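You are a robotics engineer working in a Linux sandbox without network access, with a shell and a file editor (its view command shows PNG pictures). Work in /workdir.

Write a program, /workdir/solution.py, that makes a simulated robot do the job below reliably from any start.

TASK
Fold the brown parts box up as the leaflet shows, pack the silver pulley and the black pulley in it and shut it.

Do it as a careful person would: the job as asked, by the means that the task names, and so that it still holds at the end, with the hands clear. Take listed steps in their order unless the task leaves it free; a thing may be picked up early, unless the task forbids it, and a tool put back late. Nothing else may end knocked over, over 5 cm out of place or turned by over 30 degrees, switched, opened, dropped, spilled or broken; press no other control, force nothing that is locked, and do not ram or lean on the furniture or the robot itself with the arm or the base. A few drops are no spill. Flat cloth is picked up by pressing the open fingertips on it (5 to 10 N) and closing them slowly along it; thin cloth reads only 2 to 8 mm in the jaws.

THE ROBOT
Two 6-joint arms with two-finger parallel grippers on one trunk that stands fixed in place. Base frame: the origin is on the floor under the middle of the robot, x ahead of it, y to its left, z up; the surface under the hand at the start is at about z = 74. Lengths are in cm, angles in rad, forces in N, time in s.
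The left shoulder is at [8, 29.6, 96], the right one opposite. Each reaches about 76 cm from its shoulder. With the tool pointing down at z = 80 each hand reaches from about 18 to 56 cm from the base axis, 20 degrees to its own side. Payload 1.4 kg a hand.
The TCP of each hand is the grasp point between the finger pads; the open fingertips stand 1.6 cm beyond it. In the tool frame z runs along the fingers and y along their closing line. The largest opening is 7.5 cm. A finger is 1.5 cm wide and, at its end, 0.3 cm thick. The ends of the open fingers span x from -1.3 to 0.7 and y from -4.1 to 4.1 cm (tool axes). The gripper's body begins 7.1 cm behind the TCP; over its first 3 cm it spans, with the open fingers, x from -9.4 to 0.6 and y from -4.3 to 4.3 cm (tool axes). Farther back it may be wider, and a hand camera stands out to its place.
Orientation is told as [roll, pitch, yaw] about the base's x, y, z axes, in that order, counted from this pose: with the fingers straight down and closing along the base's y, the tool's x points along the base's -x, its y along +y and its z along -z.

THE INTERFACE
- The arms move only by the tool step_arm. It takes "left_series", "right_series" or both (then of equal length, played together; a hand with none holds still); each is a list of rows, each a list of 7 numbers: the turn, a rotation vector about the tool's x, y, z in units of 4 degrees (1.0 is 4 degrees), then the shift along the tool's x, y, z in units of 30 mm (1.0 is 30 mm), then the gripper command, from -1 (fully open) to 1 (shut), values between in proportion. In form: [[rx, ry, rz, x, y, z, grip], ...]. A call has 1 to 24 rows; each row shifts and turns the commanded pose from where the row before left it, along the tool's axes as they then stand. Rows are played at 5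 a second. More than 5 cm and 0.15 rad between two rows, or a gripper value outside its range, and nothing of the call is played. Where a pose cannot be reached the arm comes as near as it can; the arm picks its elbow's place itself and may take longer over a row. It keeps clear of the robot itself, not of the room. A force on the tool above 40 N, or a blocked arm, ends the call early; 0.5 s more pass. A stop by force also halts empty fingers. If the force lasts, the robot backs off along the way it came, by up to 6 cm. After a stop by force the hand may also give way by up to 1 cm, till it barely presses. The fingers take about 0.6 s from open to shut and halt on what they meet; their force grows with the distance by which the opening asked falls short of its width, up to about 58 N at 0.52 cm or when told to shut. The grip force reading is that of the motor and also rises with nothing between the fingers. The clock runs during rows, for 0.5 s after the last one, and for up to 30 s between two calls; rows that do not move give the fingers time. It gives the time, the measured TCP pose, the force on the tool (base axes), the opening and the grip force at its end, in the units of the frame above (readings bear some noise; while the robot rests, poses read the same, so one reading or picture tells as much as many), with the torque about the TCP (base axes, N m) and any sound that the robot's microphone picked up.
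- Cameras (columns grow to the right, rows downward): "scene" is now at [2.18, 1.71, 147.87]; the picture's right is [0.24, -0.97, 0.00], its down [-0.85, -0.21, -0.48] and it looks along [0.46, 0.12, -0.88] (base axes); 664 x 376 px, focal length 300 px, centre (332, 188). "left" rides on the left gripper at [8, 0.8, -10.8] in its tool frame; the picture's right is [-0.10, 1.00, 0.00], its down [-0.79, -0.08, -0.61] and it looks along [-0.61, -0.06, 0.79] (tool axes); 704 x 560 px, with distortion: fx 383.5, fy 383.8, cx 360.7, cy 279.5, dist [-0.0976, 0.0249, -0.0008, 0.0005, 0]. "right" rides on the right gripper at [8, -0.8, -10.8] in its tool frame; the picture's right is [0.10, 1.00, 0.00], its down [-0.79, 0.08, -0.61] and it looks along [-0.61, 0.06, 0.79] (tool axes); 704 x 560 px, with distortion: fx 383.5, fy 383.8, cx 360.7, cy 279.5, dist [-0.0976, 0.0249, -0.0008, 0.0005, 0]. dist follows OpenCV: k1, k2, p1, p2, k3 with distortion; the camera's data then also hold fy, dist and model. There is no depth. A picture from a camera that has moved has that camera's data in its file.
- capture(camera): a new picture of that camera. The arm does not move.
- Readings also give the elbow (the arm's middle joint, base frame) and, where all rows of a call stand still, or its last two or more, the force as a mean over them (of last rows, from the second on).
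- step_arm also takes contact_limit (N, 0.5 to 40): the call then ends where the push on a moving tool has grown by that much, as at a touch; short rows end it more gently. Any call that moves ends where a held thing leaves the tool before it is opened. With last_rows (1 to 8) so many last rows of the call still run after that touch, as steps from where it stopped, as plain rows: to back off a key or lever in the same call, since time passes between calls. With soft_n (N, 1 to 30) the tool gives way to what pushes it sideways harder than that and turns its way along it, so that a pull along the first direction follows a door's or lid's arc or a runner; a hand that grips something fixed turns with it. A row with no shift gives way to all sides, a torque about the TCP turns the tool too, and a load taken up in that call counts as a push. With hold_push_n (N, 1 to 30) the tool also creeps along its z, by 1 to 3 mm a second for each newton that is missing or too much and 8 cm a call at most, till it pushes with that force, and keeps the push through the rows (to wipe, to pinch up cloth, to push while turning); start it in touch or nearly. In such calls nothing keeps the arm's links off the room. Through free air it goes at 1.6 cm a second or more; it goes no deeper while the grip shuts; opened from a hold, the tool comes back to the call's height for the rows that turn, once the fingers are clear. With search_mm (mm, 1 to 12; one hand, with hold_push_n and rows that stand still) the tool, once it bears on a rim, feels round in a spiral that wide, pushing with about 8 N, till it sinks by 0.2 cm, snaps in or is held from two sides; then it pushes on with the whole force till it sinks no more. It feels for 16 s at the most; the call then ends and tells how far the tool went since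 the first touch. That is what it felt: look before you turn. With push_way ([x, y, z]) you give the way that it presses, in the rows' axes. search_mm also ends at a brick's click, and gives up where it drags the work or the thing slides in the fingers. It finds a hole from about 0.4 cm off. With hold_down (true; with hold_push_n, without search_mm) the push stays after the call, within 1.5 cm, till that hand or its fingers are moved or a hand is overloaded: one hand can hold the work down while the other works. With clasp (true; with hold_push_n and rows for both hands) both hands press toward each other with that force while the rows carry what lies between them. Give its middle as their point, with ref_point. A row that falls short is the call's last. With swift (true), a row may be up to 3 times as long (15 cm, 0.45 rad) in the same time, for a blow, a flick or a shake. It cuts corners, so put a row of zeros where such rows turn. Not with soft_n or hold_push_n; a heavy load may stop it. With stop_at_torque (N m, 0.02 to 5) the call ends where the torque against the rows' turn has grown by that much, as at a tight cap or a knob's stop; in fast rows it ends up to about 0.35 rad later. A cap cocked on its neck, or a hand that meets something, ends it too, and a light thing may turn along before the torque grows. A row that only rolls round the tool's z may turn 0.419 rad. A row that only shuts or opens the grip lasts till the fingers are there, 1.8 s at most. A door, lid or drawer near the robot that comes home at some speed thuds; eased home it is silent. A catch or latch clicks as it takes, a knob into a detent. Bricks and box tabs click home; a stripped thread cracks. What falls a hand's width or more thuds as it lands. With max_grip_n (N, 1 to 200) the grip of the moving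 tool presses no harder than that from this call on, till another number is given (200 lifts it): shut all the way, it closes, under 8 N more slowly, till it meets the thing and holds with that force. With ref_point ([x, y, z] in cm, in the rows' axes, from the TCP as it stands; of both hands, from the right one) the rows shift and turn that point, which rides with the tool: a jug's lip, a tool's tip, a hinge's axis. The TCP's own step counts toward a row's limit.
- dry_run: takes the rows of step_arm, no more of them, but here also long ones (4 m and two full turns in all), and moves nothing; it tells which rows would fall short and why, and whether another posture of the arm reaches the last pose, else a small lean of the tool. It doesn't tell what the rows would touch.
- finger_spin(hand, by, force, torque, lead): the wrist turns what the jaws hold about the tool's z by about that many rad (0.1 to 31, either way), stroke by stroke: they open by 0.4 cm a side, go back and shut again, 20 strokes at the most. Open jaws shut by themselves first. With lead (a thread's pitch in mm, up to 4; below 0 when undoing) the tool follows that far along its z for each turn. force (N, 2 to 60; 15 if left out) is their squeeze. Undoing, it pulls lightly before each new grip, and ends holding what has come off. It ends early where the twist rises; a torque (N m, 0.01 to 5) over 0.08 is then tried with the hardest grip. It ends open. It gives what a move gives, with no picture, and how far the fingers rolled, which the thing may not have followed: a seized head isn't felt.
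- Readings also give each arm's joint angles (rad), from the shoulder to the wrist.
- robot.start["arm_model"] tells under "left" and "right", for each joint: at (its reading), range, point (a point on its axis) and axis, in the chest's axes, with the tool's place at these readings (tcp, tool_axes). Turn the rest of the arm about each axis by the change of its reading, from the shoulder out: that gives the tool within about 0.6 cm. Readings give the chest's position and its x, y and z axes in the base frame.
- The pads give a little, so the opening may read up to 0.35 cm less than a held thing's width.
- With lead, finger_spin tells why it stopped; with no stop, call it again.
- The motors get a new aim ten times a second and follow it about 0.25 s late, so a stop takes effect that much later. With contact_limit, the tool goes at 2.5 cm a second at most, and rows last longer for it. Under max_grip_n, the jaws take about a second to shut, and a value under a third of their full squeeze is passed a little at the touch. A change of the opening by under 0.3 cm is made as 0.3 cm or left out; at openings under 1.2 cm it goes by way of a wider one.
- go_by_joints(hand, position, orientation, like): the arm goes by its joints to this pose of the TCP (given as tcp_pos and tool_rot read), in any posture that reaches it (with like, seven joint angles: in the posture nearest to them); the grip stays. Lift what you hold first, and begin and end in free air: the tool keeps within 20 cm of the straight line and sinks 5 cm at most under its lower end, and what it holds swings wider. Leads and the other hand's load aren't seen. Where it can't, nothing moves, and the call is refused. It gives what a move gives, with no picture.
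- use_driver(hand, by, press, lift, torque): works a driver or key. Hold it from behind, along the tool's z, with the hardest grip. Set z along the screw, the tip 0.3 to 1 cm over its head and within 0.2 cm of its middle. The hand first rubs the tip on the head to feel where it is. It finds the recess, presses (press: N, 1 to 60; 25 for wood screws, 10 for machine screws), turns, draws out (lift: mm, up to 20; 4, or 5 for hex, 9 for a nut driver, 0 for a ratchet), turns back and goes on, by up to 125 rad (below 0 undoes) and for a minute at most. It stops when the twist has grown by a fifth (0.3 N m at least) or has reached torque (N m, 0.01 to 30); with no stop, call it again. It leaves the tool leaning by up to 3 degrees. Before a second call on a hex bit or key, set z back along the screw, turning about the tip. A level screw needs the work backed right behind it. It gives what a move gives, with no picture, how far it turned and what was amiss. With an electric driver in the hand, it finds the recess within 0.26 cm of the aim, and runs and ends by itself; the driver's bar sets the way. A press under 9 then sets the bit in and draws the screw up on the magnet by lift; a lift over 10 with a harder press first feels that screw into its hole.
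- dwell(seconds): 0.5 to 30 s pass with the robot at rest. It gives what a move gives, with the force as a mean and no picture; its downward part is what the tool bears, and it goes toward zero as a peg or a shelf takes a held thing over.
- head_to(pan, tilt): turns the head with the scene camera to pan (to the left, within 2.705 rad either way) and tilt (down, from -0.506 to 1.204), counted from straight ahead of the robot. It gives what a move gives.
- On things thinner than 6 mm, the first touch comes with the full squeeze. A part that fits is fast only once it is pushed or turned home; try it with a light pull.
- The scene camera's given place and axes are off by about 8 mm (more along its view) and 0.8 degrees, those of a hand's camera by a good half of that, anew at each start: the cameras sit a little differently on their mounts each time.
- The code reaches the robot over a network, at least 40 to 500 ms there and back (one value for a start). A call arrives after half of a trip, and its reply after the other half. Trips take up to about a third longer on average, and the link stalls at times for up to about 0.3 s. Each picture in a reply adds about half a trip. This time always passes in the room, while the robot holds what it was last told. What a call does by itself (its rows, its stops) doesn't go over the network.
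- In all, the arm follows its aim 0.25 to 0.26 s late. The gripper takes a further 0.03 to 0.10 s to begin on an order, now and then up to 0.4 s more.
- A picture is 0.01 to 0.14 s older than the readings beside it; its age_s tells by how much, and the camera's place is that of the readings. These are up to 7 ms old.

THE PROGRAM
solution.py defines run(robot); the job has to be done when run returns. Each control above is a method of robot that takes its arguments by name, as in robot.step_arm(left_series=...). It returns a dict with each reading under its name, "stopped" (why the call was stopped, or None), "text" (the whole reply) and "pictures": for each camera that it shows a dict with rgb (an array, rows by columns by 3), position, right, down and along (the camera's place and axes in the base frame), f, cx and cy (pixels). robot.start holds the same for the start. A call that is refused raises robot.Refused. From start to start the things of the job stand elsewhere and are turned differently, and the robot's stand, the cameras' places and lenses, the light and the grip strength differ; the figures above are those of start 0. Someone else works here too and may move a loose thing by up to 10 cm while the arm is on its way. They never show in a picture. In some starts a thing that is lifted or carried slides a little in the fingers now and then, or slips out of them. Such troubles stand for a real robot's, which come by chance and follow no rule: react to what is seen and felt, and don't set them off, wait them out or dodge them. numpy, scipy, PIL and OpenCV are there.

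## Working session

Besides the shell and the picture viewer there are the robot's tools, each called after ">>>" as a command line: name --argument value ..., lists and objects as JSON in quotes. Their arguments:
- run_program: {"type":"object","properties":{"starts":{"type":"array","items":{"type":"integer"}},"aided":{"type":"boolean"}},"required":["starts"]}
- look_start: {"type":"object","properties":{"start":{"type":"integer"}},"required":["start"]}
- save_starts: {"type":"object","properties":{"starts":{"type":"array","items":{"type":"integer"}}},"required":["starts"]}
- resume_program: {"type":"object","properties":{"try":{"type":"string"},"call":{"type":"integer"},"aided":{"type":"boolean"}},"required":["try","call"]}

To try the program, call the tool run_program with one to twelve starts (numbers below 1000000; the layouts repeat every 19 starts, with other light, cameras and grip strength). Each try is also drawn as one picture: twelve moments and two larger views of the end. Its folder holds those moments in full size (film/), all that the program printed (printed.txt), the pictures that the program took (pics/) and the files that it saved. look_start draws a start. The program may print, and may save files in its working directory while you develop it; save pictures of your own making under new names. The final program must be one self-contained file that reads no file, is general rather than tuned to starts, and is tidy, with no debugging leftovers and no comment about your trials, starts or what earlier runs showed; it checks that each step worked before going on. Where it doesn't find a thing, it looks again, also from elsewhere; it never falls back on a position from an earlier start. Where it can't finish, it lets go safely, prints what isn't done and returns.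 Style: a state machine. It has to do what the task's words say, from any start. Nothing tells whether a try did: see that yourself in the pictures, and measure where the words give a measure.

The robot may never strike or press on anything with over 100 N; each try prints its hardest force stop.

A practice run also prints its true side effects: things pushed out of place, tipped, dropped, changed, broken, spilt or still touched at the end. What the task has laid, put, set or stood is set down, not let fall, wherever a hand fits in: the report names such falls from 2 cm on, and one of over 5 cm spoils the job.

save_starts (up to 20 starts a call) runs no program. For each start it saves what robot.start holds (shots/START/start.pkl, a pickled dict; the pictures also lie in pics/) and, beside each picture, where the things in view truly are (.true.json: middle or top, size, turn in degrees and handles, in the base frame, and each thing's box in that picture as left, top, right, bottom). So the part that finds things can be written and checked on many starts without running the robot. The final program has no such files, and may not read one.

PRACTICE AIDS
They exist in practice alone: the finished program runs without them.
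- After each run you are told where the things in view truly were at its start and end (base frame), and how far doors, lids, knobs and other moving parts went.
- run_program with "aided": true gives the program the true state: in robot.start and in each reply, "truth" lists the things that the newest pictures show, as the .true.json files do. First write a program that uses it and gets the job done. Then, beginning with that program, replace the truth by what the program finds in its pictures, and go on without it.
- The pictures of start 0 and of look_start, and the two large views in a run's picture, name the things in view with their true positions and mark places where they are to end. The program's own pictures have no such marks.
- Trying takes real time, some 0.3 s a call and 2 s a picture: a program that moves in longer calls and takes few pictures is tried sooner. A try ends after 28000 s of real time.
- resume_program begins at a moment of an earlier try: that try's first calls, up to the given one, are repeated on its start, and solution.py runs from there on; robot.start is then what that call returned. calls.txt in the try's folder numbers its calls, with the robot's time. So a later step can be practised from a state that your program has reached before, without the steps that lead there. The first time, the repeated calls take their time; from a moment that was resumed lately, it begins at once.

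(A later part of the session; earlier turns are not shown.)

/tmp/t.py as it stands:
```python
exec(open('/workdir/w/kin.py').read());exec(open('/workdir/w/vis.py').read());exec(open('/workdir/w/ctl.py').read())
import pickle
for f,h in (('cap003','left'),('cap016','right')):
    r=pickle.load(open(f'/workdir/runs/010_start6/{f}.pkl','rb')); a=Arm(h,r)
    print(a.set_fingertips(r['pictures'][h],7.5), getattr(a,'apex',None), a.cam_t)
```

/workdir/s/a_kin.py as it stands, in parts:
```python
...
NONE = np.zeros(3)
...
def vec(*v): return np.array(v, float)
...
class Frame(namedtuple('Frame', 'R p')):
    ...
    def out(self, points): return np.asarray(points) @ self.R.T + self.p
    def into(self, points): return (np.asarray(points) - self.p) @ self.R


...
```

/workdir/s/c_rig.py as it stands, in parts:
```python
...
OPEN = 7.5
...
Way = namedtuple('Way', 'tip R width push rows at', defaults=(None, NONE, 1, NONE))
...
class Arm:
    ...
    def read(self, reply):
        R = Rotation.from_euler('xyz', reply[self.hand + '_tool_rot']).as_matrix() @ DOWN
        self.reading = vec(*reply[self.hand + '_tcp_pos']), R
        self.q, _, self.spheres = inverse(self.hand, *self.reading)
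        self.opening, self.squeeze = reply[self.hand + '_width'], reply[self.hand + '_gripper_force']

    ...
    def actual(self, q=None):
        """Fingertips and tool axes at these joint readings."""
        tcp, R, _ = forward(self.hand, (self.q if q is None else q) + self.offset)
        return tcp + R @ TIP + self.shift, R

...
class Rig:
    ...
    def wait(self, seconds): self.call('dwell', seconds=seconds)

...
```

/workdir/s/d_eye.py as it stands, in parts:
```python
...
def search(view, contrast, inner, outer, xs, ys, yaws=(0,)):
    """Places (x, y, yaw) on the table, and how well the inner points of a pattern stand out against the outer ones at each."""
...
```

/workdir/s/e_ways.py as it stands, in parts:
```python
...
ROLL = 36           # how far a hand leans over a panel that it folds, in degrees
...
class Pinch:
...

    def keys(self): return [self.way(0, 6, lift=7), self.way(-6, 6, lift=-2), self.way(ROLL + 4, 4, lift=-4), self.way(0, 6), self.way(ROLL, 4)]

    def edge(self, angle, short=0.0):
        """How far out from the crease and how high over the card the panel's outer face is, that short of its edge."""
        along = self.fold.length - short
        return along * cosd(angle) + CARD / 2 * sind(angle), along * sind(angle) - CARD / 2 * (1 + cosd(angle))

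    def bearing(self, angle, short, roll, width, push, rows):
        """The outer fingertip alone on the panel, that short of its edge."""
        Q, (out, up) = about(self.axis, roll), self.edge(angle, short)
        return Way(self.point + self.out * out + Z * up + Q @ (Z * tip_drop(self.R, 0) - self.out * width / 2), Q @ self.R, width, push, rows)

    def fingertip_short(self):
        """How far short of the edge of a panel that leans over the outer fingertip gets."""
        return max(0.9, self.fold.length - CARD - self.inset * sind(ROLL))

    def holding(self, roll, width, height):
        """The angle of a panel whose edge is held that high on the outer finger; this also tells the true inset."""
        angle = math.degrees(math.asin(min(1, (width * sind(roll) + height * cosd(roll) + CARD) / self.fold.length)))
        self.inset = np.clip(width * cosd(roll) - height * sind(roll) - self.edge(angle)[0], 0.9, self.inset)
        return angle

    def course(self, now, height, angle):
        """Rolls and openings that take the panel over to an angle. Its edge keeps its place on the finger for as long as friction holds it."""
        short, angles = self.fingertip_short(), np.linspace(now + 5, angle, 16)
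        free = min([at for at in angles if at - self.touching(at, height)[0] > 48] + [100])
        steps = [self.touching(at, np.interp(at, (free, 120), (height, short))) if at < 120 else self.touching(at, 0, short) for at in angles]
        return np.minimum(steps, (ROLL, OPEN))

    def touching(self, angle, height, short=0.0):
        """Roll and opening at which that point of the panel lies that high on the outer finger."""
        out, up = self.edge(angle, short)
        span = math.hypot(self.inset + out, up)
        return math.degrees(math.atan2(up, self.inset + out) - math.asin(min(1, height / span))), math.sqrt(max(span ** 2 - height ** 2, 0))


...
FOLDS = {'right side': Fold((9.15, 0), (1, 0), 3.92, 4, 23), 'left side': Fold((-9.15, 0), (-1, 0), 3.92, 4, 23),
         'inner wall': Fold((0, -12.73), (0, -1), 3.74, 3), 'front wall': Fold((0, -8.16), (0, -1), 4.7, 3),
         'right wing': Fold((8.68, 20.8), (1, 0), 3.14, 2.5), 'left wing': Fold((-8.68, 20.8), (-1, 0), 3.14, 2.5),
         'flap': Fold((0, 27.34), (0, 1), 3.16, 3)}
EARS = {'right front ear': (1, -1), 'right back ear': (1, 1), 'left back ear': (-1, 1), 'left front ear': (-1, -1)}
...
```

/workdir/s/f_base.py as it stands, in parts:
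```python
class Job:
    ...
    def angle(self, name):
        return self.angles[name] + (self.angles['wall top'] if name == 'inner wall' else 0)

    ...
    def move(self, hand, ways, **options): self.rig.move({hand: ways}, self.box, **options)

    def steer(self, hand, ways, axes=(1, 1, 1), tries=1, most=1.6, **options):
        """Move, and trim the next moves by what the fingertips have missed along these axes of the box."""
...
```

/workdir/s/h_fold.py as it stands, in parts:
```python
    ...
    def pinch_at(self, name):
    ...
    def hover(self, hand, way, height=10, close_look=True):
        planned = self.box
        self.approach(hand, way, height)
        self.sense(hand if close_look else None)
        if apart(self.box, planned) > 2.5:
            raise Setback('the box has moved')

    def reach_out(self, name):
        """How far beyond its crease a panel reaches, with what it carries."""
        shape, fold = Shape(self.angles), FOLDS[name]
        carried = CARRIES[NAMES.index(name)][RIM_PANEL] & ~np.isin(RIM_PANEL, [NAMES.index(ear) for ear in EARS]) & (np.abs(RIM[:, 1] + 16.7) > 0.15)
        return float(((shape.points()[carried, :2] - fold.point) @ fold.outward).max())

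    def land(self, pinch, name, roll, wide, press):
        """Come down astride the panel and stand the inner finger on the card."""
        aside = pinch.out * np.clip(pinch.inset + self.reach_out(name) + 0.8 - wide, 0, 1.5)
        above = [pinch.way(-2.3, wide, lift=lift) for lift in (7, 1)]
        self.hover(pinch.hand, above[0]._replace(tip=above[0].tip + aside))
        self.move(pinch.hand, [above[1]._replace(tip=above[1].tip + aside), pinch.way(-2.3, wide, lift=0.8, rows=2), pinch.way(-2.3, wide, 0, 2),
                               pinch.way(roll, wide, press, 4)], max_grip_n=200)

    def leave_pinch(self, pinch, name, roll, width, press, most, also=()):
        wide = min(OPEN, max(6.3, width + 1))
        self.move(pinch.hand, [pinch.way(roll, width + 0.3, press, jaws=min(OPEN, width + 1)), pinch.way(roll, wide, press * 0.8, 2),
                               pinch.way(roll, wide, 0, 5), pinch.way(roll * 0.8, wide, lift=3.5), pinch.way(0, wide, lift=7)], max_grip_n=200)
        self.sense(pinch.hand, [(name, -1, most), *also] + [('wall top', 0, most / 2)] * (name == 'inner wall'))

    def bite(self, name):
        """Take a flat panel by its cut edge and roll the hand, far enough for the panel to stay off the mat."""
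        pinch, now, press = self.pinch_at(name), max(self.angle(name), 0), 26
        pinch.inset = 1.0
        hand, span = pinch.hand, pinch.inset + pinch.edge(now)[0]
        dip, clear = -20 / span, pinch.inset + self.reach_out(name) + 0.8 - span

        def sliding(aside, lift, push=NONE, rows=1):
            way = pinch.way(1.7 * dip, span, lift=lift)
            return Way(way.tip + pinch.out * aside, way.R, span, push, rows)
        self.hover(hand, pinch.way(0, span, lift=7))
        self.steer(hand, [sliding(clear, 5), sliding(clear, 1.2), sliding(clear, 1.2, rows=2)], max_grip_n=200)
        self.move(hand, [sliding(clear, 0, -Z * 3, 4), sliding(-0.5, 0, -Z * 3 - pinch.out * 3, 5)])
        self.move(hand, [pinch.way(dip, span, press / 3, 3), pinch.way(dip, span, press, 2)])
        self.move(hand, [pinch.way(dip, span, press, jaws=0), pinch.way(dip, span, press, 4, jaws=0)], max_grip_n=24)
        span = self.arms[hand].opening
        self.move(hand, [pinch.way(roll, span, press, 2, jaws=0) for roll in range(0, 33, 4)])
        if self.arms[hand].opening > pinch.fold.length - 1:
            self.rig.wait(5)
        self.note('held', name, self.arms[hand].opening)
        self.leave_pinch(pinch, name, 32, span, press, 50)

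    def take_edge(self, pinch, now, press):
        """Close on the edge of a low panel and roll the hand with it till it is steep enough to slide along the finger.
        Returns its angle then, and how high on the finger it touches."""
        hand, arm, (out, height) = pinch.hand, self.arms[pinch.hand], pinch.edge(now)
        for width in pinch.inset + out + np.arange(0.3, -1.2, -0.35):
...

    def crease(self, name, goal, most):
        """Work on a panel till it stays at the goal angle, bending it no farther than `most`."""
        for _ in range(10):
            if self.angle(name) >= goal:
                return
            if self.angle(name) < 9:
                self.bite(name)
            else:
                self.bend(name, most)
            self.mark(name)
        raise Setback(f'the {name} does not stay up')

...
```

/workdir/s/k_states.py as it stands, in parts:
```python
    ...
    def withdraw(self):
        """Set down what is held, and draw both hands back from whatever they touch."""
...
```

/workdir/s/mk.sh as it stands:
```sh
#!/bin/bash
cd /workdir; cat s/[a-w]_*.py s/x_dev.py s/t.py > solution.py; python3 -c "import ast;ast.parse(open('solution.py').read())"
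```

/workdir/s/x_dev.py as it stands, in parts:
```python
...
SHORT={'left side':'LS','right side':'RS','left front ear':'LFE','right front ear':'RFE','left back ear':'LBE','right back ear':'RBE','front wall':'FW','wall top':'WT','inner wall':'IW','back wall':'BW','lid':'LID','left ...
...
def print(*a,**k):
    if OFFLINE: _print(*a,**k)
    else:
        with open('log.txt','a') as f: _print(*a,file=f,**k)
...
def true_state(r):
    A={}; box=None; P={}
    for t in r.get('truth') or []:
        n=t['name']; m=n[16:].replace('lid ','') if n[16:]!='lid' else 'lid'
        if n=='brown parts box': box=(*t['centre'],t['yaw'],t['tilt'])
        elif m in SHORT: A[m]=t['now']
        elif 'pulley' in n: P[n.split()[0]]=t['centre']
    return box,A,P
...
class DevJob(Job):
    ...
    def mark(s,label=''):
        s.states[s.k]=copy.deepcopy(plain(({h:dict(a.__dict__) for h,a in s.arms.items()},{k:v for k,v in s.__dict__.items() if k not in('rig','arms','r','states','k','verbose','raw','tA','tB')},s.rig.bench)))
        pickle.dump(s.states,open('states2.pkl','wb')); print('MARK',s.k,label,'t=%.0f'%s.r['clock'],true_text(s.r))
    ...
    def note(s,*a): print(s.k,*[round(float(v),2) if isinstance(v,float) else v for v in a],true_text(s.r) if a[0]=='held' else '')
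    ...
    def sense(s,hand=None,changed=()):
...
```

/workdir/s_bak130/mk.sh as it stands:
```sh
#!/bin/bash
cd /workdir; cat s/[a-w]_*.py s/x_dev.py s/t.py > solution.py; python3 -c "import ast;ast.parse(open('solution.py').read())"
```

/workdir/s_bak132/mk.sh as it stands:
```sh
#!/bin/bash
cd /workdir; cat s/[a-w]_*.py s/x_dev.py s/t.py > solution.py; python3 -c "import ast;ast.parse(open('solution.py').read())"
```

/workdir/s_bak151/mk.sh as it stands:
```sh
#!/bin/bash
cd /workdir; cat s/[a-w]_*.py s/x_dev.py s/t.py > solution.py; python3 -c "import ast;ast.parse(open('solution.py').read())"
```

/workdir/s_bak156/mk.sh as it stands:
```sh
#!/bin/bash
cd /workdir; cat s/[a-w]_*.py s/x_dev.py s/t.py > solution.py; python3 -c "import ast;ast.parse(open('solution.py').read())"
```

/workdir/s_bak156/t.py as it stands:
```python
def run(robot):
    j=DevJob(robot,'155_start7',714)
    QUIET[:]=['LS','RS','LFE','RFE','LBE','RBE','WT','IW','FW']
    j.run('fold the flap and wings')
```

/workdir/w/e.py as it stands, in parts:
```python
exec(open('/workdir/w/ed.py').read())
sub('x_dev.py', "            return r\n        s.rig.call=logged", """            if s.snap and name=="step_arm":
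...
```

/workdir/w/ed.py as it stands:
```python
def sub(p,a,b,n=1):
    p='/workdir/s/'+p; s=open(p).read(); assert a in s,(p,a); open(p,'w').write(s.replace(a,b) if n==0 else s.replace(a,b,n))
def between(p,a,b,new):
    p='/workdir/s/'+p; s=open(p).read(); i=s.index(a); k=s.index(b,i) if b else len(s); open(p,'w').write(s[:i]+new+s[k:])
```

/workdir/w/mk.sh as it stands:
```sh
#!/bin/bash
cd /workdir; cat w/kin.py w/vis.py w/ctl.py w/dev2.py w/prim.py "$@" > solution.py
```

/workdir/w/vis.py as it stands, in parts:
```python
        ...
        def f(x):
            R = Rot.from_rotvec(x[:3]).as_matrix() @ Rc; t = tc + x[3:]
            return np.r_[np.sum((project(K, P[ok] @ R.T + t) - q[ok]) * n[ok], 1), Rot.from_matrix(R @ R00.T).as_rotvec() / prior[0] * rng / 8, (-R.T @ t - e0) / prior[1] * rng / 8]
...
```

>>> resume_program --try "158_start29" --call 159 --aided true

```text
start 29: the program ran to its end; ended at 695 s after 69 calls; force stops 0; side effects: none; picture: runs/169_start29/film.png
truly, at the start (base frame, cm): brown parts box middle [34.3, 7.8, 74.1], turned -15.0 degrees; silver pulley middle [45.6, -18.8, 75.3], turned -70.0 degrees; brown parts box inside top [34.4, 8.0, 74.3], turned -15.0 degrees; black pulley middle [54.8, -14.5, 75.3], turned 177.0 degrees; brown parts box left side middle [23.6, 10.7, 74.1], turned to 0.0 degrees (shut 90.0, open 0.0); brown parts box inner wall middle [30.5, -6.3, 74.1], turned to 0.0 degrees (shut 90.0, open 0.0); brown parts box left front ear middle [21.0, 0.8, 74.1], turned to 0.0 degrees (shut 90.0, open 0.0); brown parts box wall top middle [31.1, -4.2, 74.1], turned to 0.0 degrees (shut 90.0, open 0.0); brown parts box right front ear middle [42.4, -4.9, 74.1], turned to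 0.0 degrees (shut 90.0, open 0.0); brown parts box left back ear middle [26.2, 20.4, 74.1], turned to 0.0 degrees (shut 90.0, open 0.0); brown parts box front wall middle [31.7, -2.0, 74.1], turned to -0.0 degrees (shut 90.0, open 0.0); brown parts box back wall middle [36.9, 17.6, 74.1], turned to -0.0 degrees (shut 90.0, open 0.0); brown parts box right side middle [45.1, 4.9, 74.1], turned to 0.0 degrees (shut 90.0, open 0.0); brown parts box left lid wing middle [29.7, 29.8, 74.1], turned to 0.0 degrees (shut 90.0, open 0.0); brown parts box lid middle [39.4, 26.9, 74.1], turned to 0.0 degrees (shut 90.0, open 0.0); brown parts box right back ear middle [47.6, 14.7, 74.1], turned to 0.0 degrees (shut 90.0, open 0.0)
truly, at the end (base frame, cm): brown parts box middle [36.7, 6.6, 74.2], turned -8.0 degrees; silver pulley middle [29.4, -28.1, 75.3], turned -69.0 degrees; brown parts box inside top [36.8, 6.8, 74.3], turned -8.0 degrees; black pulley middle [41.1, -28.0, 75.3], turned 177.0 degrees; brown parts box lid flap middle [40.5, 35.2, 74.2], turned to 2.4 degrees (shut 90.0, open 0.0); brown parts box lid middle [39.3, 26.1, 74.1], turned to 0.0 degrees (shut 90.0, open 0.0); brown parts box left lid wing middle [29.3, 27.7, 74.2], turned to 0.2 degrees (shut 90.0, open 0.0); brown parts box right lid wing middle [49.4, 25.1, 74.2], turned to 0.3 degrees (shut 90.0, open 0.0); brown parts box back wall middle [38.1, 16.6, 74.2], turned to -0.0 degrees (shut 90.0, open 0.0); brown parts box left back ear middle [27.1, 18.0, 74.2], turned to 0.0 degrees (shut 90.0, open 0.0); brown parts box right back ear middle [49.0, 15.1, 74.2], turned to 0.1 degrees (shut 90.0, open 0.0); brown parts box left side middle [25.7, 8.1, 74.2], turned to 0.0 degrees (shut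 90.0, open 0.0); brown parts box right side middle [47.7, 5.1, 74.2], turned to 0.0 degrees (shut 90.0, open 0.0); brown parts box front wall middle [35.4, -3.5, 74.2], turned to -0.0 degrees (shut 90.0, open 0.0); brown parts box left front ear middle [24.4, -2.1, 74.2], turned to 0.2 degrees (shut 90.0, open 0.0); brown parts box wall top middle [35.1, -5.7, 74.2], turned to 7.8 degrees (shut 90.0, open 0.0)
truly, parts that move: brown parts box left side turns from 90 (shut) to 0 (open) degrees: 0 at the start, 0 to 0 on the way, 0 at the end; brown parts box inner wall turns from 90 (shut) to 0 (open) degrees: 0 at the start, -0.8 to 14.3 on the way, -0.8 at the end; brown parts box left front ear turns from 90 (shut) to 0 (open) degrees: 0 at the start, 0 to 0.2 on the way, 0.2 at the end; brown parts box wall top turns from 90 (shut) to 0 (open) degrees: 0 at the start, 0 to 26.4 on the way, 7.8 at the end; brown parts box right front ear turns from 90 (shut) to 0 (open) degrees: 0 at the start, 0 to 0.1 on the way, 0.1 at the end; brown parts box left back ear turns from 90 (shut) to 0 (open) degrees: 0 at the start, 0 to 0 on the way, 0 at the end; brown parts box front wall turns from 90 (shut) to 0 (open) degrees: -0 at the start, -0.1 to -0 on the way, -0 at the end; brown parts box back wall turns from 90 (shut) to 0 (open) degrees: -0 at the start, -0.1 to -0 on the way, -0 at the end
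```

```bash
cd /workdir; grep POP runs/169*/log.txt | cut -c1-380
```

```text
POP {}
POP RS l 0(w6.7 g0)2.7 0(w6.0 g20) | 1(w6.0 g12) 4(w6.0 g12) 12(w5.9 g9) 0(w4.0 g0) rest 0 moved [0.3 0.  0. ]
POP RW l 0(w6.0 g0)2.7 0(w5.1 g24) | 1(w5.1 g13) 7(w5.1 g11) 0(w3.8 g0) rest 0 moved [0. 0. 0.]
POP LW l 0(w5.8 g0)1.6 0(w4.9 g20) | 0(w4.9 g12) 2(w4.9 g12) 11(w4.9 g10) 0(w3.3 g0) rest 0 moved [-0.1  0.   0. ]
POP IW l 0(w6.5 g0)2.3 0(w5.6 g20) | 0(w5.6 g12) 2(w5.6 g12) 11(w5.6 g10) 17(w5.6 g12) 25(w5.5 g8) 31(w5.4 g12) 37(w5.0 g7) 40(w4.4 g6) rest 7 moved [0.  0.2 0. ]
POP FL l 0(w6.0 g0)2.4 0(w5.2 g22) | 0(w5.2 g12) 2(w5.2 g12) 12(w5.1 g10) 2(w3.8 g0) rest 2 moved [0.  0.2 0. ]
```

```bash
cd /workdir; cat > w/bite_t.py <<'EOF'
def pop(self,pinch,name,press=26,p0=14,dipk=20,inset=2.6,g0=30,g1=23,stop=0.0,over=0.5,top=(0,8)):
    fold=FOLDS[name]; hand=pinch.hand; arm=self.arms[hand]; L=fold.length
    pinch.inset=inset; span=inset+L
    clear=self.reach_out(name)+0.7-L
    def sliding(aside, lift, push=NONE, rows=1):
        way = pinch.way(-1.5*dipk/span, span, lift=lift)
        return Way(way.tip + pinch.out * aside, way.R, span, push, rows)
    def A():
        a=true_state(self.r)[1]; return a.get(name,-1)+(a.get('wall top',0) if name=='inner wall' else 0)
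    def S(): return ' %.0f(w%.2f g%.0f)'%(A(),arm.opening-L,arm.squeeze)
    self.steer(hand,[sliding(clear,1.2),sliding(clear,1.2,rows=2)],max_grip_n=200)
    self.move(hand,[sliding(clear,0,-Z*3,4),sliding(-0.5,0,-Z*3-pinch.out*3,5),pinch.way(-dipk/span,span,p0,3)])
    ways=[]
    for w in np.linspace(span,L+stop,9)[1:]:
        pinch.inset=w-L+over; ways.append(pinch.way(-dipk/w,w,p0))
    self.move(hand,ways+[ways[-1]._replace(rows=2)],max_grip_n=g0); out=S()
    pinch.inset=0.3; dip=-dipk/(L+1)
    self.move(hand,[pinch.way(dip,L,press,3,jaws=L+stop)]); out+=S()
    self.move(hand,[pinch.way(dip,L,press,4,jaws=L-0.9),pinch.way(dip,L,press,2,jaws=L-0.9)],max_grip_n=g1); out+=S()+' |'
    for r in top:
        if arm.squeeze<5: break
        self.move(hand,[pinch.way(r,L,press,2,jaws=L-0.9)]); out+=S()
    self.move(hand,[pinch.way(0,L,press,3,jaws=L-0.9),pinch.way(0,L,press/3,3,jaws=L+0.5),pinch.way(0,L+0.5,0,3),pinch.way(0,L+0.5,lift=3),pinch.way(0,6,lift=7)],max_grip_n=200)
    return out+' rest %.1f'%A()
def pops(j,name,variants):
    p=j.pinch_at(name); j.hover(p.hand,p.way(0,5,lift=7))
    for k in variants:
        try:
            b0=true_state(j.r)[0]; out=pop(j,p,name,**k); b1=true_state(j.r)[0]
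            print('POP',SHORT[name],k,out,b0 and b1 and (np.array(b1)-b0)[:3].round(1))
            j.sense(p.hand)
        except Setback as e: print('POP',k,str(e)[:90]); j.withdraw(); j.sense(); p=j.pinch_at(name); j.hover(p.hand,p.way(0,5,lift=7))
EOF
cp w/bite_t.py s/t.py; cat >> s/t.py <<'EOF'
def run(robot):
    j=DevJob(robot,'158_start29',159)
    V=[{},dict(p0=9),dict(p0=20),dict(dipk=12),dict(dipk=30)]
    for n in ('right side','left wing','flap'): pops(j,n,V)
EOF
sh s/mk.sh
```

```text
(no output)
```

>>> resume_program --try "158_start29" --call 159 --aided true

```text
start 29: the program ran to its end; ended at 855 s after 159 calls; force stops 0; side effects: none; picture: runs/170_start29/film.png
truly, at the start (base frame, cm): brown parts box middle [34.3, 7.8, 74.1], turned -15.0 degrees; silver pulley middle [45.6, -18.8, 75.3], turned -70.0 degrees; brown parts box inside top [34.4, 8.0, 74.3], turned -15.0 degrees; black pulley middle [54.8, -14.5, 75.3], turned 177.0 degrees; brown parts box left side middle [23.6, 10.7, 74.1], turned to 0.0 degrees (shut 90.0, open 0.0); brown parts box inner wall middle [30.5, -6.3, 74.1], turned to 0.0 degrees (shut 90.0, open 0.0); brown parts box left front ear middle [21.0, 0.8, 74.1], turned to 0.0 degrees (shut 90.0, open 0.0); brown parts box wall top middle [31.1, -4.2, 74.1], turned to 0.0 degrees (shut 90.0, open 0.0); brown parts box right front ear middle [42.4, -4.9, 74.1], turned to 0.0 degrees (shut 90.0, open 0.0); brown parts box left back ear middle [26.2, 20.4, 74.1], turned to 0.0 degrees (shut 90.0, open 0.0); brown parts box front wall middle [31.7, -2.0, 74.1], turned to -0.0 degrees (shut 90.0, open 0.0); brown parts box back wall middle [36.9, 17.6, 74.1], turned to -0.0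 degrees (shut 90.0, open 0.0); brown parts box right side middle [45.1, 4.9, 74.1], turned to 0.0 degrees (shut 90.0, open 0.0); brown parts box left lid wing middle [29.7, 29.8, 74.1], turned to 0.0 degrees (shut 90.0, open 0.0); brown parts box lid middle [39.4, 26.9, 74.1], turned to 0.0 degrees (shut 90.0, open 0.0); brown parts box right back ear middle [47.6, 14.7, 74.1], turned to 0.0 degrees (shut 90.0, open 0.0)
truly, at the end (base frame, cm): brown parts box middle [35.0, 3.9, 74.2], turned -11.0 degrees; silver pulley middle [29.4, -28.1, 75.3], turned -69.0 degrees; brown parts box inside top [35.0, 4.1, 74.3], turned -11.0 degrees; black pulley middle [41.1, -28.0, 75.3], turned 177.0 degrees; brown parts box lid flap middle [40.3, 32.3, 74.2], turned to 0.0 degrees (shut 90.0, open 0.0); brown parts box lid middle [38.6, 23.3, 74.2], turned to -0.0 degrees (shut 90.0, open 0.0); brown parts box left lid wing middle [28.7, 25.4, 74.2], turned to 0.2 degrees (shut 90.0, open 0.0); brown parts box right lid wing middle [48.6, 21.7, 74.2], turned to 0.1 degrees (shut 90.0, open 0.0); brown parts box back wall middle [36.8, 13.9, 74.2], turned to 0.0 degrees (shut 90.0, open 0.0); brown parts box left back ear middle [25.9, 15.8, 74.2], turned to 0.2 degrees (shut 90.0, open 0.0); brown parts box right back ear middle [47.7, 11.7, 74.2], turned to 0.8 degrees (shut 90.0, open 0.0); brown parts box left side middle [24.0, 6.0, 74.2], turned to 0.1 degrees (shut 90.0, open 0.0); brown parts box right side middle [45.9, 1.8, 74.2], turned to 0.0 degrees (shut 90.0, open 0.0); brown parts box inner wall middle [32.2, -10.5, 74.2], turned to 0.0 degrees (shut 90.0, open 0.0); brown parts box front wall middle [33.1, -6.1, 74.2], turned to 0.0 degrees (shut 90.0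, open 0.0); leaflet middle [73.6, 11.9, 87.3], turned -102.0 degrees
truly, parts that move: brown parts box left side turns from 90 (shut) to 0 (open) degrees: 0 at the start, 0 to 0.1 on the way, 0.1 at the end; brown parts box inner wall turns from 90 (shut) to 0 (open) degrees: 0 at the start, 0 to 0 on the way, 0 at the end; brown parts box left front ear turns from 90 (shut) to 0 (open) degrees: 0 at the start, 0 to 0.2 on the way, 0.2 at the end; brown parts box wall top turns from 90 (shut) to 0 (open) degrees: 0 at the start, 0 to 0 on the way, 0 at the end; brown parts box right front ear turns from 90 (shut) to 0 (open) degrees: 0 at the start, 0 to 0.4 on the way, 0.4 at the end; brown parts box left back ear turns from 90 (shut) to 0 (open) degrees: 0 at the start, 0 to 0.2 on the way, 0.2 at the end; brown parts box front wall turns from 90 (shut) to 0 (open) degrees: -0 at the start, -0 to 0.2 on the way, 0 at the end; brown parts box back wall turns from 90 (shut) to 0 (open) degrees: -0 at the start, -0.1 to 0.1 on the way, 0 at the end
```

```bash
cd /workdir; grep POP runs/170*/log.txt | cut -c1-200
```

```text
POP RS {}  0(w-0.01 g0) 0(w-0.01 g0) 0(w-0.45 g23) | 4(w-0.45 g22) 11(w-0.45 g22) rest 0.0 [-0.7  0.1  0. ]
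POP RS {'p0': 9}  0(w-0.01 g0) 0(w-0.04 g0) 0(w-0.49 g24) | 4(w-0.49 g23) 11(w-0.49 g24) rest 0.0 [-0.8  0.1  0. ]
POP RS {'p0': 20}  0(w0.02 g0) 0(w0.02 g0) 0(w-0.38 g23) | 4(w-0.38 g24) 12(w-0.38 g23) rest 0.0 [-0.7  0.1  0. ]
POP RS {'dipk': 12}  0(w0.09 g4) 0(w0.09 g4) 0(w-0.01 g19) | 2(w-0.01 g20) 0(w-0.86 g0) rest 0.0 [-1.   0.1  0. ]
POP RS {'dipk': 30}  0(w0.02 g0) 0(w0.02 g0) 0(w-0.62 g16) | 5(w-0.62 g16) 0(w-0.89 g0) rest 0.0 [-0.1 -0.1  0. ]
POP LW {}  0(w-0.01 g0) 0(w-0.01 g0) 0(w-0.25 g22) | 5(w-0.25 g20) 13(w-0.28 g20) rest 0.1 [0.2 0.  0. ]
POP LW {'p0': 9}  0(w-0.01 g0) 0(w-0.05 g0) 0(w-0.25 g22) | 4(w-0.25 g21) 13(w-0.28 g20) rest 0.1 [ 0.3 -0.2  0. ]
POP LW {'p0': 20}  0(w-0.01 g0) 0(w-0.01 g0) 0(w-0.22 g21) | 4(w-0.22 g20) 12(w-0.25 g19) rest 0.0 [ 0.2 -0.1  0. ]
POP LW {'dipk': 12}  0(w-0.01 g0) 0(w-0.01 g0) 0(w-0.22 g22) | 2(w-0.22 g21) 11(w-0.25 g19) rest 0.0 [ 1.5 -0.5  0. ]
POP LW {'dipk': 30}  0(w0.06 g0) 0(w0.02 g0) 0(w-0.62 g13) | 0(w-0.90 g0) rest 0.0 [-0.2  0.1  0. ]
POP FL {}  1(w0.04 g0) 0(w0.04 g0) 1(w-0.20 g19) | 4(w-0.20 g19) 12(w-0.27 g21) rest 0.0 [-0.1 -0.3  0. ]
POP FL {'p0': 9}  0(w0.00 g0) 0(w-0.03 g0) 0(w-0.47 g24) | 4(w-0.47 g23) 12(w-0.47 g23) rest 0.1 [-0.2 -0.8  0. ]
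POP FL {'p0': 20}  0(w0.07 g2) 0(w0.07 g0) 0(w-0.10 g21) | 4(w-0.10 g20) 13(w-0.41 g19) rest 0.5 [ 0.  -0.2  0. ]
POP FL {'dipk': 12}  0(w0.14 g5) 0(w0.14 g5) 0(w0.04 g18) | 2(w0.04 g18) 11(w0.00 g22) rest -0.1 [ 0.  -0.6  0. ]
POP FL {'dipk': 30}  0(w-0.03 g0) 0(w-0.03 g0) 0(w-0.61 g18) | 5(w-0.61 g18) 0(w-0.92 g0) rest 0.0 [0.1 0.  0. ]
```

```bash
cd /workdir; cat > w/visits.py <<'EOF'
import re,sys,glob
SH={'right side':'RS','left side':'LS','inner wall':'IW','front wall':'FW','flap':'FL','left wing':'LW','right wing':'RW'}
for f in sorted(glob.glob(f'/workdir/runs/{sys.argv[1]}_start{sys.argv[2] if len(sys.argv)>2 else ""}*/log.txt')):
    L=open(f).read().split('\n'); out=[]; last='';hold='';prev=None
    for i,l in enumerate(L):
        if ' pinch ' in l: last=l; hold=''
        m=re.match(r'\d+ holding ([\d.]+) ([\d.]+)',l)
        if m: hold='(%.0f,i%.1f)'%(float(m[1]),float(m[2]))
        m=re.match(r'(\d+) held ([a-z ]+?) ([\d.]+) ?([\d.]*)  ?([A-Z].*)',l)
        if m and m[2] in SH:
            sh=SH[m[2]]; mk=next((x for x in L[i:i+8] if x.startswith('MARK')),'')
            g=lambda t:sum(int((re.search(r'\b'+k+r'=(-?\d+)',t) or [0,'0'])[1]) for k in ([sh,'WT'] if sh=='IW' else [sh]))
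            if sh!=prev: out.append('\n  '+sh+last.split('[')[0].split()[-1][0]+' @'+m[1]); prev=sh
            out.append('%s%s%d>%d'%('' if m[4] else 'b',hold,g(m[5]),g(mk)))
    print(f.split('/')[-2],' '.join(out))
EOF
python3 w/visits.py 158; python3 w/visits.py 143
```

```text
158_start22 
  RSl @184 b0>0 b37>17 (38,i1.8)50>27 (39,i3.1)71>40 123>71 151>90 
  LSl @270 b0>0 b0>0 b3>3 b37>17 (33,i1.3)20>20 (40,i1.9)48>29 (39,i2.7)68>39 (39,i3.2)123>73 127>75 117>76 122>77 127>77 135>80 125>80 125>80 117>80 114>80 119>80 112>80 105>80 128>80 120>80 108>80 112>80 107>80 118>80 118>80 118>80 102>80 125>80 141>84 122>84 126>84 130>84 134>84 137>84 135>84 139>84 136>84 142>85
158_start29 
  RSl @167 b0>0 b0>0 b0>0 b3>3 b3>3 b0>2 (13,i0.9)2>2 b0>2 b0>2 b38>17 (40,i2.2)19>19 (45,i2.7)21>21 (42,i1.5)22>22 (44,i2.0)22>22 (48,i2.6)23>23 (44,i1.6)24>24 (38,i1.8)24>24 (48,i2.2)24>24 (42,i2.7)24>24 (43,i1.2)47>25 (42,i2.2)26>26 (42,i2.2)25>25 (43,i2.4)26>26 (42,i1.0)39>26 10>20 (39,i1.7)26>26 (44,i1.9)26>26 (38,i3.0)52>27 (43,i2.5)56>30 (42,i3.1)60>33 (35,i3.1)69>38 (40,i2.7)127>76 113>76 (35,i0.9)97>76
158_start33 
  RSl @196 b0>0 b36>16 (39,i2.2)22>22 (47,i2.5)62>34 (36,i3.4)115>66 162>97 
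  LSl @287 b37>17 (35,i1.5)19>19 (38,i1.5)49>26 (43,i2.5)69>39 (39,i3.9)106>58 117>69 135>81 135>81 137>82 138>82 140>84 137>84 141>84 142>84 144>86 148>88 
  IWl @702 b55>25 (41,i2.7)71>34 (43,i3.1)83>41 b133>83 
  FWl @768 b34>9 (43,i2.1)44>23 
  FLl @836 b4>4 b40>19 (43,i2.7)29>29 (39,i3.2)75>43 (41,i4.5)97>56 
  LWl @914 b4>3 b42>20 (51,i3.4)30>30 (43,i4.2)73>42 153>92 164>99 
  RWl @998 b0>0 b3>3 b3>3 b41>20 (48,i3.0)62>34 (35,i4.1)108>63 161>97 162>98
158_start35 
  RSl @139 b35>16 (39,i2.0)49>27 (38,i3.1)66>37 (38,i3.8)119>70 150>89 
  LSl @257 b37>14 (35,i1.9)19>19 (37,i1.2)21>21 (43,i2.1)26>26 (43,i2.9)60>32 (44,i3.2)66>36 (36,i3.4)42>42 
  RSl @424 (40,i0.9)110>89 (39,i0.9)111>89 (38,i0.9)111>89 (39,i0.9)111>89 (38,i0.9)110>89 (38,i0.9)109>89 (39,i0.9)108>89 (37,i0.9)107>89 (37,i0.9)106>89 (39,i0.9)107>89 
  LSl @717 (41,i4.0)120>71 151>90 
  IWr @950 b38>16 (36,i2.4)24>24 (41,i3.0)75>37 (37,i3.9)109>58 b137>94 
  FWl @1049 b0>0 b4>6 b2>5 (10,i0.9)5>5 b0>5 (10,i0.9)5>5 (11,i0.9)5>5 (10,i0.9)5>5 (11,i0.9)4>5 (12,i0.9)4>5 (11,i0.9)4>5 (11,i0.9)5>5 b3>5 b3>5 b2>5 b2>5 b3>5 b4>5 b4>5 b4>5 b5>5 b4>5 (11,i0.9)5>5 (10,i0.9)5>5 (10,i0.9)5>5 (11,i0.9)4>5 (11,i0.9)5>5 (11,i0.9)4>5 (10,i0.9)5>5 (11,i0.9)4>5
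143_start7 
  LSl @275 149>89
```

```bash
cd /workdir; cp -r s s_bak170; python3 - <<'EOF'
exec(open('/workdir/w/ed.py').read())
between('h_fold.py',"    def land(self","    def crease(self",'''    def land(self, pinch, name, roll, wide, press):
        """Come down astride the panel and stand the inner finger on the card."""
        aside = pinch.out * np.clip(pinch.inset + self.reach_out(name) + 0.8 - wide, 0, 1.5)
        above = [pinch.way(-2.3, wide, lift=lift) for lift in (7, 1)]
        self.hover(pinch.hand, above[0]._replace(tip=above[0].tip + aside))
        self.steer(pinch.hand, [above[1]._replace(tip=above[1].tip + aside), pinch.way(-2.3, wide, lift=0.6, rows=2)], (1, 1, 0), 3, max_grip_n=200)
        self.move(pinch.hand, [pinch.way(-2.3, wide, 0, 2), pinch.way(roll, wide, press, 4)])

    def leave_pinch(self, pinch, name, roll, width, press, most, also=()):
        wide = min(OPEN, max(6.3, width + 1))
        self.move(pinch.hand, [pinch.way(roll, width + 0.3, press, jaws=min(OPEN, width + 1)), pinch.way(roll, wide, press * 0.8, 2),
                               pinch.way(roll, wide, 0, 5), pinch.way(roll * 0.8, wide, lift=3.5), pinch.way(0, wide, lift=7)], max_grip_n=200)
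        self.sense(pinch.hand, [(name, -1, most), *also] + [('wall top', 0, most / 2)] * (name == 'inner wall'))

    def bite(self, name):
        """Take a flat panel between its cut edge and its crease and roll the hand, far enough for the panel to stay off the mat."""
        pinch, press = self.pinch_at(name), 26
        hand, arm, length = pinch.hand, self.arms[pinch.hand], pinch.edge(max(self.angle(name), 0))[0]
        pinch.inset = 2.4
        wide, clear = pinch.inset + length, self.reach_out(name) + 0.7 - length

        def sliding(aside, lift, push=NONE, rows=1):
            way = pinch.tilted(1.5 * self.dip, wide, lift=lift)
            return Way(way.tip + pinch.out * aside, way.R, wide, push, rows)
        self.hover(hand, pinch.way(0, wide, lift=7))
        self.steer(hand, [sliding(clear, 5), sliding(clear, 1.2), sliding(clear, 1.2, rows=2)], max_grip_n=200)
        self.move(hand, [sliding(clear, 0, -Z * 3, 4), sliding(-0.5, 0, -Z * 3 - pinch.out * 3, 5)])
        for dip in self.dip + vec(0, -0.1, 0.08, -0.18):
            if self.catch_crease(pinch, length, dip, press):
                self.move(hand, [pinch.way(roll, length, press, 2, jaws=length - 0.9) for roll in range(0, ROLL + 1, 4)])
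                break
        if arm.squeeze > 10:
            self.rig.wait(12)
        self.note('held', name, self.arms[hand].opening)
        self.leave_pinch(pinch, name, ROLL * (arm.squeeze > 10), length, press, 50)

    def catch_crease(self, pinch, length, dip, press):
        """Slide the inner finger up to the crease under a light load, then press it in and squeeze. Tells whether it holds there."""
        hand, arm, ways = pinch.hand, self.arms[pinch.hand], []
        for width in np.linspace(length + 2.4, length - 0.08, 9):
            pinch.inset = width - length + 0.4
            ways.append(pinch.tilted(dip, width, 13, rows=1 if ways else 4))
        self.move(hand, ways + [pinch.tilted(0.8 * dip, width, press, 5)], max_grip_n=30)
        self.move(hand, [pinch.tilted(0.8 * dip, width, press, rows, length - 0.9) for rows in (4, 2)], max_grip_n=23)
        self.note('catch', float(dip), length - arm.opening, arm.squeeze)
        if 0.08 < length - arm.opening < 0.55 and arm.squeeze > 14:
            return True
        self.move(hand, [pinch.tilted(dip, length, 0, 4), pinch.tilted(dip, length + 1, lift=0.7, rows=3)], max_grip_n=200)
        pinch.inset = 1.7
        self.move(hand, [pinch.tilted(dip, length + 2.4, lift=0.7, rows=3), pinch.tilted(1.5 * dip, length + 2.4, 3, 3)])
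        return False

    def lift(self, name, angle):
        """Bend up a panel that is too low to slide along a finger. Its edge sticks to the outer pad, and the jaws close
        faster than it comes, so that the slipping inner finger keeps up the squeeze."""
        pinch, now, press = self.pinch_at(name), self.angle(name), 25
        hand, arm, reach, (out, height) = pinch.hand, self.arms[pinch.hand], self.reach_out(name), pinch.edge(now)
        pinch.inset = 6.9 - reach
        self.land(pinch, name, -1, OPEN, press)
        for roll in (-1, 3):
            self.move(hand, [pinch.way(roll, min(arm.opening, pinch.inset + out), press, rows, pinch.inset + out - 2) for rows in (4, 2)], max_grip_n=11)
        height, arm.width, ways = height + 0.25, arm.opening, []
        now, inset = pinch.holding(roll, arm.opening + 0.2, height), pinch.inset
        self.note('holding', now, pinch.inset, height)
        for share in np.linspace(0.08, 1, 12):
            pinch.inset = max(0.3, inset - self.slip * share)
            roll, width = pinch.touching(now + share * (angle - now), height)
            ways.append(pinch.way(min(roll, ROLL), width - 0.2, press))
        self.move(hand, ways, max_grip_n=30)
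        self.rig.wait(12)
        self.note('held', name, self.arms[hand].opening, self.arms[hand].squeeze)
        self.leave_pinch(pinch, name, min(roll, ROLL), width, press, 0.72 * (angle + 25))

    def bend(self, name, angle):
        """Bend a steep panel over to that angle and hold it there, so that the crease sets."""
        pinch, now, press = self.pinch_at(name), min(self.angle(name), 88), 25
        hand, reach, height = pinch.hand, max(self.reach_out(name), 0.3), pinch.edge(now)[1] - 0.4
        pinch.inset = np.clip(6.9 - reach, 0.9, 5.3)
        self.land(pinch, name, 3, min(OPEN, pinch.inset + reach + 1), press)
        short = pinch.fingertip_short()
        bears = pinch.fold.load and short < 1 and angle > 140
        steps = pinch.course(now, height, min(angle, 140) if bears or short >= 1 else angle)
        for stage in np.array_split(steps, 4):
            self.move(hand, [pinch.way(roll, width, press, 2) for roll, width in stage], max_grip_n=200)
        roll, width = steps[-1]
        if bears:
            self.move(hand, [pinch.bearing(140 + share * (angle - 140), short, roll * (1 - 0.8 * share), width + 0.5 * share, -pinch.fold.load * (Z + 0.2 * pinch.out), 3)
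                             for share in (0.2, 0.4, 0.6, 0.8, 1, 1)])
        self.rig.wait(15)
        self.note('held', name, self.arms[hand].opening, self.arms[hand].squeeze)
        self.move(hand, [pinch.way(roll, width + 0.3, press, 10 if bears else 1)])
        ears = [ear for ear in EARS if bears and ear.startswith(name[:4])]
        self.angles.update(dict.fromkeys(ears, -22))
        self.leave_pinch(pinch, name, roll, width, press, 0.72 * angle, [(ear, -50, 5) for ear in ears])

    dip, slip = 0.34, 1.2

''')
sub('h_fold.py',"""            else:
                self.bend(name, most)""","""            elif self.angle(name) < 42:
                self.lift(name, min(most, 85))
            else:
                self.bend(name, most)""")
sub('e_ways.py',"""    def keys(self)""","""    def tilted(self, dip, width, press=0.0, rows=1, jaws=None, lift=0.0):
        \"\"\"The outer fingertip that much lower than the inner one.\"\"\"
        return self.way(-math.degrees(dip / width), width, press, rows, jaws, lift)

    def keys(self)""")
EOF
cat > s/t.py <<'EOF'
PATIENCE=2
def run(robot):
    j=DevJob(robot,'158_start29',159); j.trust=True
    for n,g,m in (('right side',85,155),('left side',85,155),('flap',48,105),('left wing',84,165),('right wing',84,165),('inner wall',38,118)):
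        try:
            for _ in range(5):
                if j.angle(n)>=g: break
                j.bite(n) if j.angle(n)<9 else j.lift(n,min(m,85)) if j.angle(n)<42 else j.bend(n,m)
                j.mark(n)
        except Setback as e: print('SETBACK',n,str(e)[:100]); j.withdraw(); j.sense()
EOF
sh s/mk.sh
```

```text
(no output)
```

>>> resume_program --try "158_start29" --call 159 --aided true

```text
start 29: the program ran to its end; ended at 1192 s after 245 calls; force stops 1, the hardest at 40 N; side effects: none; picture: runs/171_start29/film.png
truly, at the start (base frame, cm): brown parts box middle [34.3, 7.8, 74.1], turned -15.0 degrees; silver pulley middle [45.6, -18.8, 75.3], turned -70.0 degrees; brown parts box inside top [34.4, 8.0, 74.3], turned -15.0 degrees; black pulley middle [54.8, -14.5, 75.3], turned 177.0 degrees; brown parts box left side middle [23.6, 10.7, 74.1], turned to 0.0 degrees (shut 90.0, open 0.0); brown parts box inner wall middle [30.5, -6.3, 74.1], turned to 0.0 degrees (shut 90.0, open 0.0); brown parts box left front ear middle [21.0, 0.8, 74.1], turned to 0.0 degrees (shut 90.0, open 0.0); brown parts box wall top middle [31.1, -4.2, 74.1], turned to 0.0 degrees (shut 90.0, open 0.0); brown parts box right front ear middle [42.4, -4.9, 74.1], turned to 0.0 degrees (shut 90.0, open 0.0); brown parts box left back ear middle [26.2, 20.4, 74.1], turned to 0.0 degrees (shut 90.0, open 0.0); brown parts box front wall middle [31.7, -2.0, 74.1], turned to -0.0 degrees (shut 90.0, open 0.0); brown parts box back wall middle [36.9, 17.6, 74.1], turned to -0.0 degrees (shut 90.0, open 0.0); brown parts box right side middle [45.1, 4.9, 74.1], turned to 0.0 degrees (shut 90.0, open 0.0); brown parts box left lid wing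 middle [29.7, 29.8, 74.1], turned to 0.0 degrees (shut 90.0, open 0.0); brown parts box lid middle [39.4, 26.9, 74.1], turned to 0.0 degrees (shut 90.0, open 0.0); brown parts box right back ear middle [47.6, 14.7, 74.1], turned to 0.0 degrees (shut 90.0, open 0.0)
truly, at the end (base frame, cm): brown parts box middle [34.3, 5.0, 74.2], turned -7.0 degrees; silver pulley middle [29.4, -28.1, 75.3], turned -69.0 degrees; brown parts box inside top [34.3, 5.1, 74.3], turned -7.0 degrees; black pulley middle [41.1, -28.0, 75.3], turned 177.0 degrees; brown parts box inner wall middle [32.7, -8.5, 75.9], turned to 64.8 degrees (shut 90.0, open 0.0); brown parts box wall top middle [32.8, -7.4, 74.2], turned to 1.4 degrees (shut 90.0, open 0.0); brown parts box front wall middle [33.1, -5.1, 74.1], turned to 0.0 degrees (shut 90.0, open 0.0); brown parts box right front ear middle [44.0, -6.5, 74.8], turned to 0.0 degrees (shut 90.0, open 0.0); brown parts box left front ear middle [22.1, -3.9, 74.2], turned to 0.1 degrees (shut 90.0, open 0.0); brown parts box right side middle [45.2, 3.6, 74.8], turned to 20.1 degrees (shut 90.0, open 0.0); brown parts box left side middle [23.3, 6.3, 74.2], turned to 0.0 degrees (shut 90.0, open 0.0); brown parts box back wall middle [35.5, 15.0, 74.2], turned to -0.1 degrees (shut 90.0, open 0.0); brown parts box right back ear middle [46.4, 13.6, 74.8], turned to 0.0 degrees (shut 90.0, open 0.0); brown parts box left back ear middle [24.5, 16.3, 74.2], turned to 0.1 degrees (shut 90.0, open 0.0); brown parts box lid middle [36.7, 24.5, 74.1], turned to 0.1 degrees (shut 90.0, open 0.0); brown parts box left lid wing middle [26.6, 26.0, 74.2], turned to 0.4 degrees (shut 90.0, open 0.0)
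truly, parts that move: brown parts box left side turns from 90 (shut) to 0 (open) degrees: 0 at the start, 0 to 0 on the way, 0 at the end; brown parts box inner wall turns from 90 (shut) to 0 (open) degrees: 0 at the start, 0 to 110.4 on the way, 64.8 at the end; brown parts box left front ear turns from 90 (shut) to 0 (open) degrees: 0 at the start, 0 to 0.2 on the way, 0.1 at the end; brown parts box wall top turns from 90 (shut) to 0 (open) degrees: 0 at the start, -0.2 to 12.1 on the way, 1.4 at the end; brown parts box right front ear turns from 90 (shut) to 0 (open) degrees: 0 at the start, 0 to 0 on the way, 0 at the end; brown parts box left back ear turns from 90 (shut) to 0 (open) degrees: 0 at the start, 0 to 0.1 on the way, 0.1 at the end; brown parts box front wall turns from 90 (shut) to 0 (open) degrees: -0 at the start, -0.4 to 0.1 on the way, 0 at the end; brown parts box back wall turns from 90 (shut) to 0 (open) degrees: -0 at the start, -0.2 to 0.1 on the way, -0.1 at the end
```

```bash
cd /workdir; python3 w/visits.py 171; grep "catch\|SETBACK\|BAD\|NOTE" runs/171*/log.txt | cut -c1-150
```

```text
171_start29 
  RSl @168 b40>16 
  FLl @202 b0>0 b0>0 b39>16 (27,i3.5)73>42 (55,i3.2)134>75 
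  LWl @261 b0>0 b0>0 b0>0 b0>0 b0>0 
  RWl @317 b0>0 b0>0 b0>0 b0>0 b0>0 
  IWl @374 b39>19 (29,i2.9)67>31 (42,i2.2)121>65
166 catch 0.34 0.38 23.5 
   NOTE 180 stopped in row 3 (left hand): the force on the tool passed its limit at 40 N (the readings are from after the stop); the commanded pose is
SETBACK right side the move was cut short (stopped in row 3 (left hand): the force on the tool passed its limit at 40 N
   NOTE 190 left hand out of reach, approached as far as the arm can: row 14 (row 14: the arm would meet the robot's body; short by 0.5 cm and 0.017 r
SETBACK left side the move was cut short (out of reach)
201 catch 0.34 0.47 18.5 
212 catch 0.34 0.41 23.3 
223 catch 0.34 0.47 22.7 
260 catch 0.34 0.42 23.1 
271 catch 0.34 0.45 23.6 
282 catch 0.34 0.39 17.8 
293 catch 0.34 0.39 18.5 
304 catch 0.34 0.42 22.8 
316 catch 0.34 0.39 19.1 
327 catch 0.34 0.39 23.1 
338 catch 0.34 0.42 19.9 
349 catch 0.34 0.49 23.4 
360 catch 0.34 0.42 19.4 
372 catch 0.34 0.2 19.2 
```

```bash
cd /workdir; cat > w/bite_t.py <<'EOF'
def pop(self,pinch,name,press=26,p0=13,dip=0.34,stop=-0.08,g1=23,g2=None,P=0,top=(0,4,8,12,16,22),inset=0.32):
    fold=FOLDS[name]; hand=pinch.hand; arm=self.arms[hand]; L=fold.length
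    pinch.inset=2.4; span=2.4+L
    clear=self.reach_out(name)+0.7-L
    def sliding(aside, lift, push=NONE, rows=1):
        way = pinch.tilted(1.5*dip, span, lift=lift)
        return Way(way.tip + pinch.out * aside, way.R, span, push, rows)
    def A():
        a=true_state(self.r)[1]; return a.get(name,-1)+(a.get('wall top',0) if name=='inner wall' else 0)
    def inner():
        tip,R=arm.actual(); return -((self.box.into(tip)-pinch.point)@pinch.out-arm.opening/2*abs(R[:,1]@self.box.R@pinch.out))
    def S(): return ' %.0f(%.2f g%.0f i%.2f P%.0f)'%(A(),L-arm.opening,arm.squeeze,inner(),np.array(self.r[hand+'_ft_force'])@self.box.R@pinch.out)
    self.steer(hand,[sliding(clear,1.2),sliding(clear,1.2,rows=2)],max_grip_n=200)
    self.move(hand,[sliding(clear,0,-Z*3,4),sliding(-0.5,0,-Z*3-pinch.out*3,5)])
    ways=[]
    for w in np.linspace(span,L+stop,9):
        pinch.inset=w-L+0.4; ways.append(pinch.tilted(dip,w,p0,rows=1 if ways else 4))
    self.move(hand,ways+[pinch.tilted(0.8*dip,w,press,5)],max_grip_n=30)
    self.move(hand,[pinch.tilted(0.8*dip,w,press,rows,L-0.9) for rows in (4,2)],max_grip_n=g1); out=S()+' |'
    pinch.inset=inset
    for r in top:
        if arm.squeeze<5: break
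        way=pinch.way(r,L,press,2,jaws=L-0.9)
        self.move(hand,[way._replace(push=way.push-pinch.out*P)],max_grip_n=g2 or g1); out+=S()
    self.move(hand,[pinch.way(0,L,press,3,jaws=L+0.5),pinch.way(0,L+0.5,0,3),pinch.way(0,L+0.5,lift=3),pinch.way(0,6,lift=7)],max_grip_n=200)
    return out+' rest %.1f'%A()
def pops(j,name,variants):
    p=j.pinch_at(name); j.hover(p.hand,p.way(0,5,lift=7))
    for k in variants:
        if j.angle(name)>4: break
        try:
            b0=true_state(j.r)[0]; out=pop(j,p,name,**k); b1=true_state(j.r)[0]
            print('POP',SHORT[name],k,out)
            j.sense(p.hand,[(name,0,30)])
        except Setback as e: print('POP',k,str(e)[:90]); j.withdraw(); j.sense(); p=j.pinch_at(name); j.hover(p.hand,p.way(0,5,lift=7))
EOF
cp w/bite_t.py s/t.py; cat >> s/t.py <<'EOF'
def run(robot):
    j=DevJob(robot,'158_start29',159); j.trust=True
    V=[{},dict(stop=0.1),dict(g2=16),dict(P=5),dict(press=32),dict(g1=32)]
    for n in ('right wing','left wing','flap'): pops(j,n,V)
EOF
sh s/mk.sh
```

```text
(no output)
```

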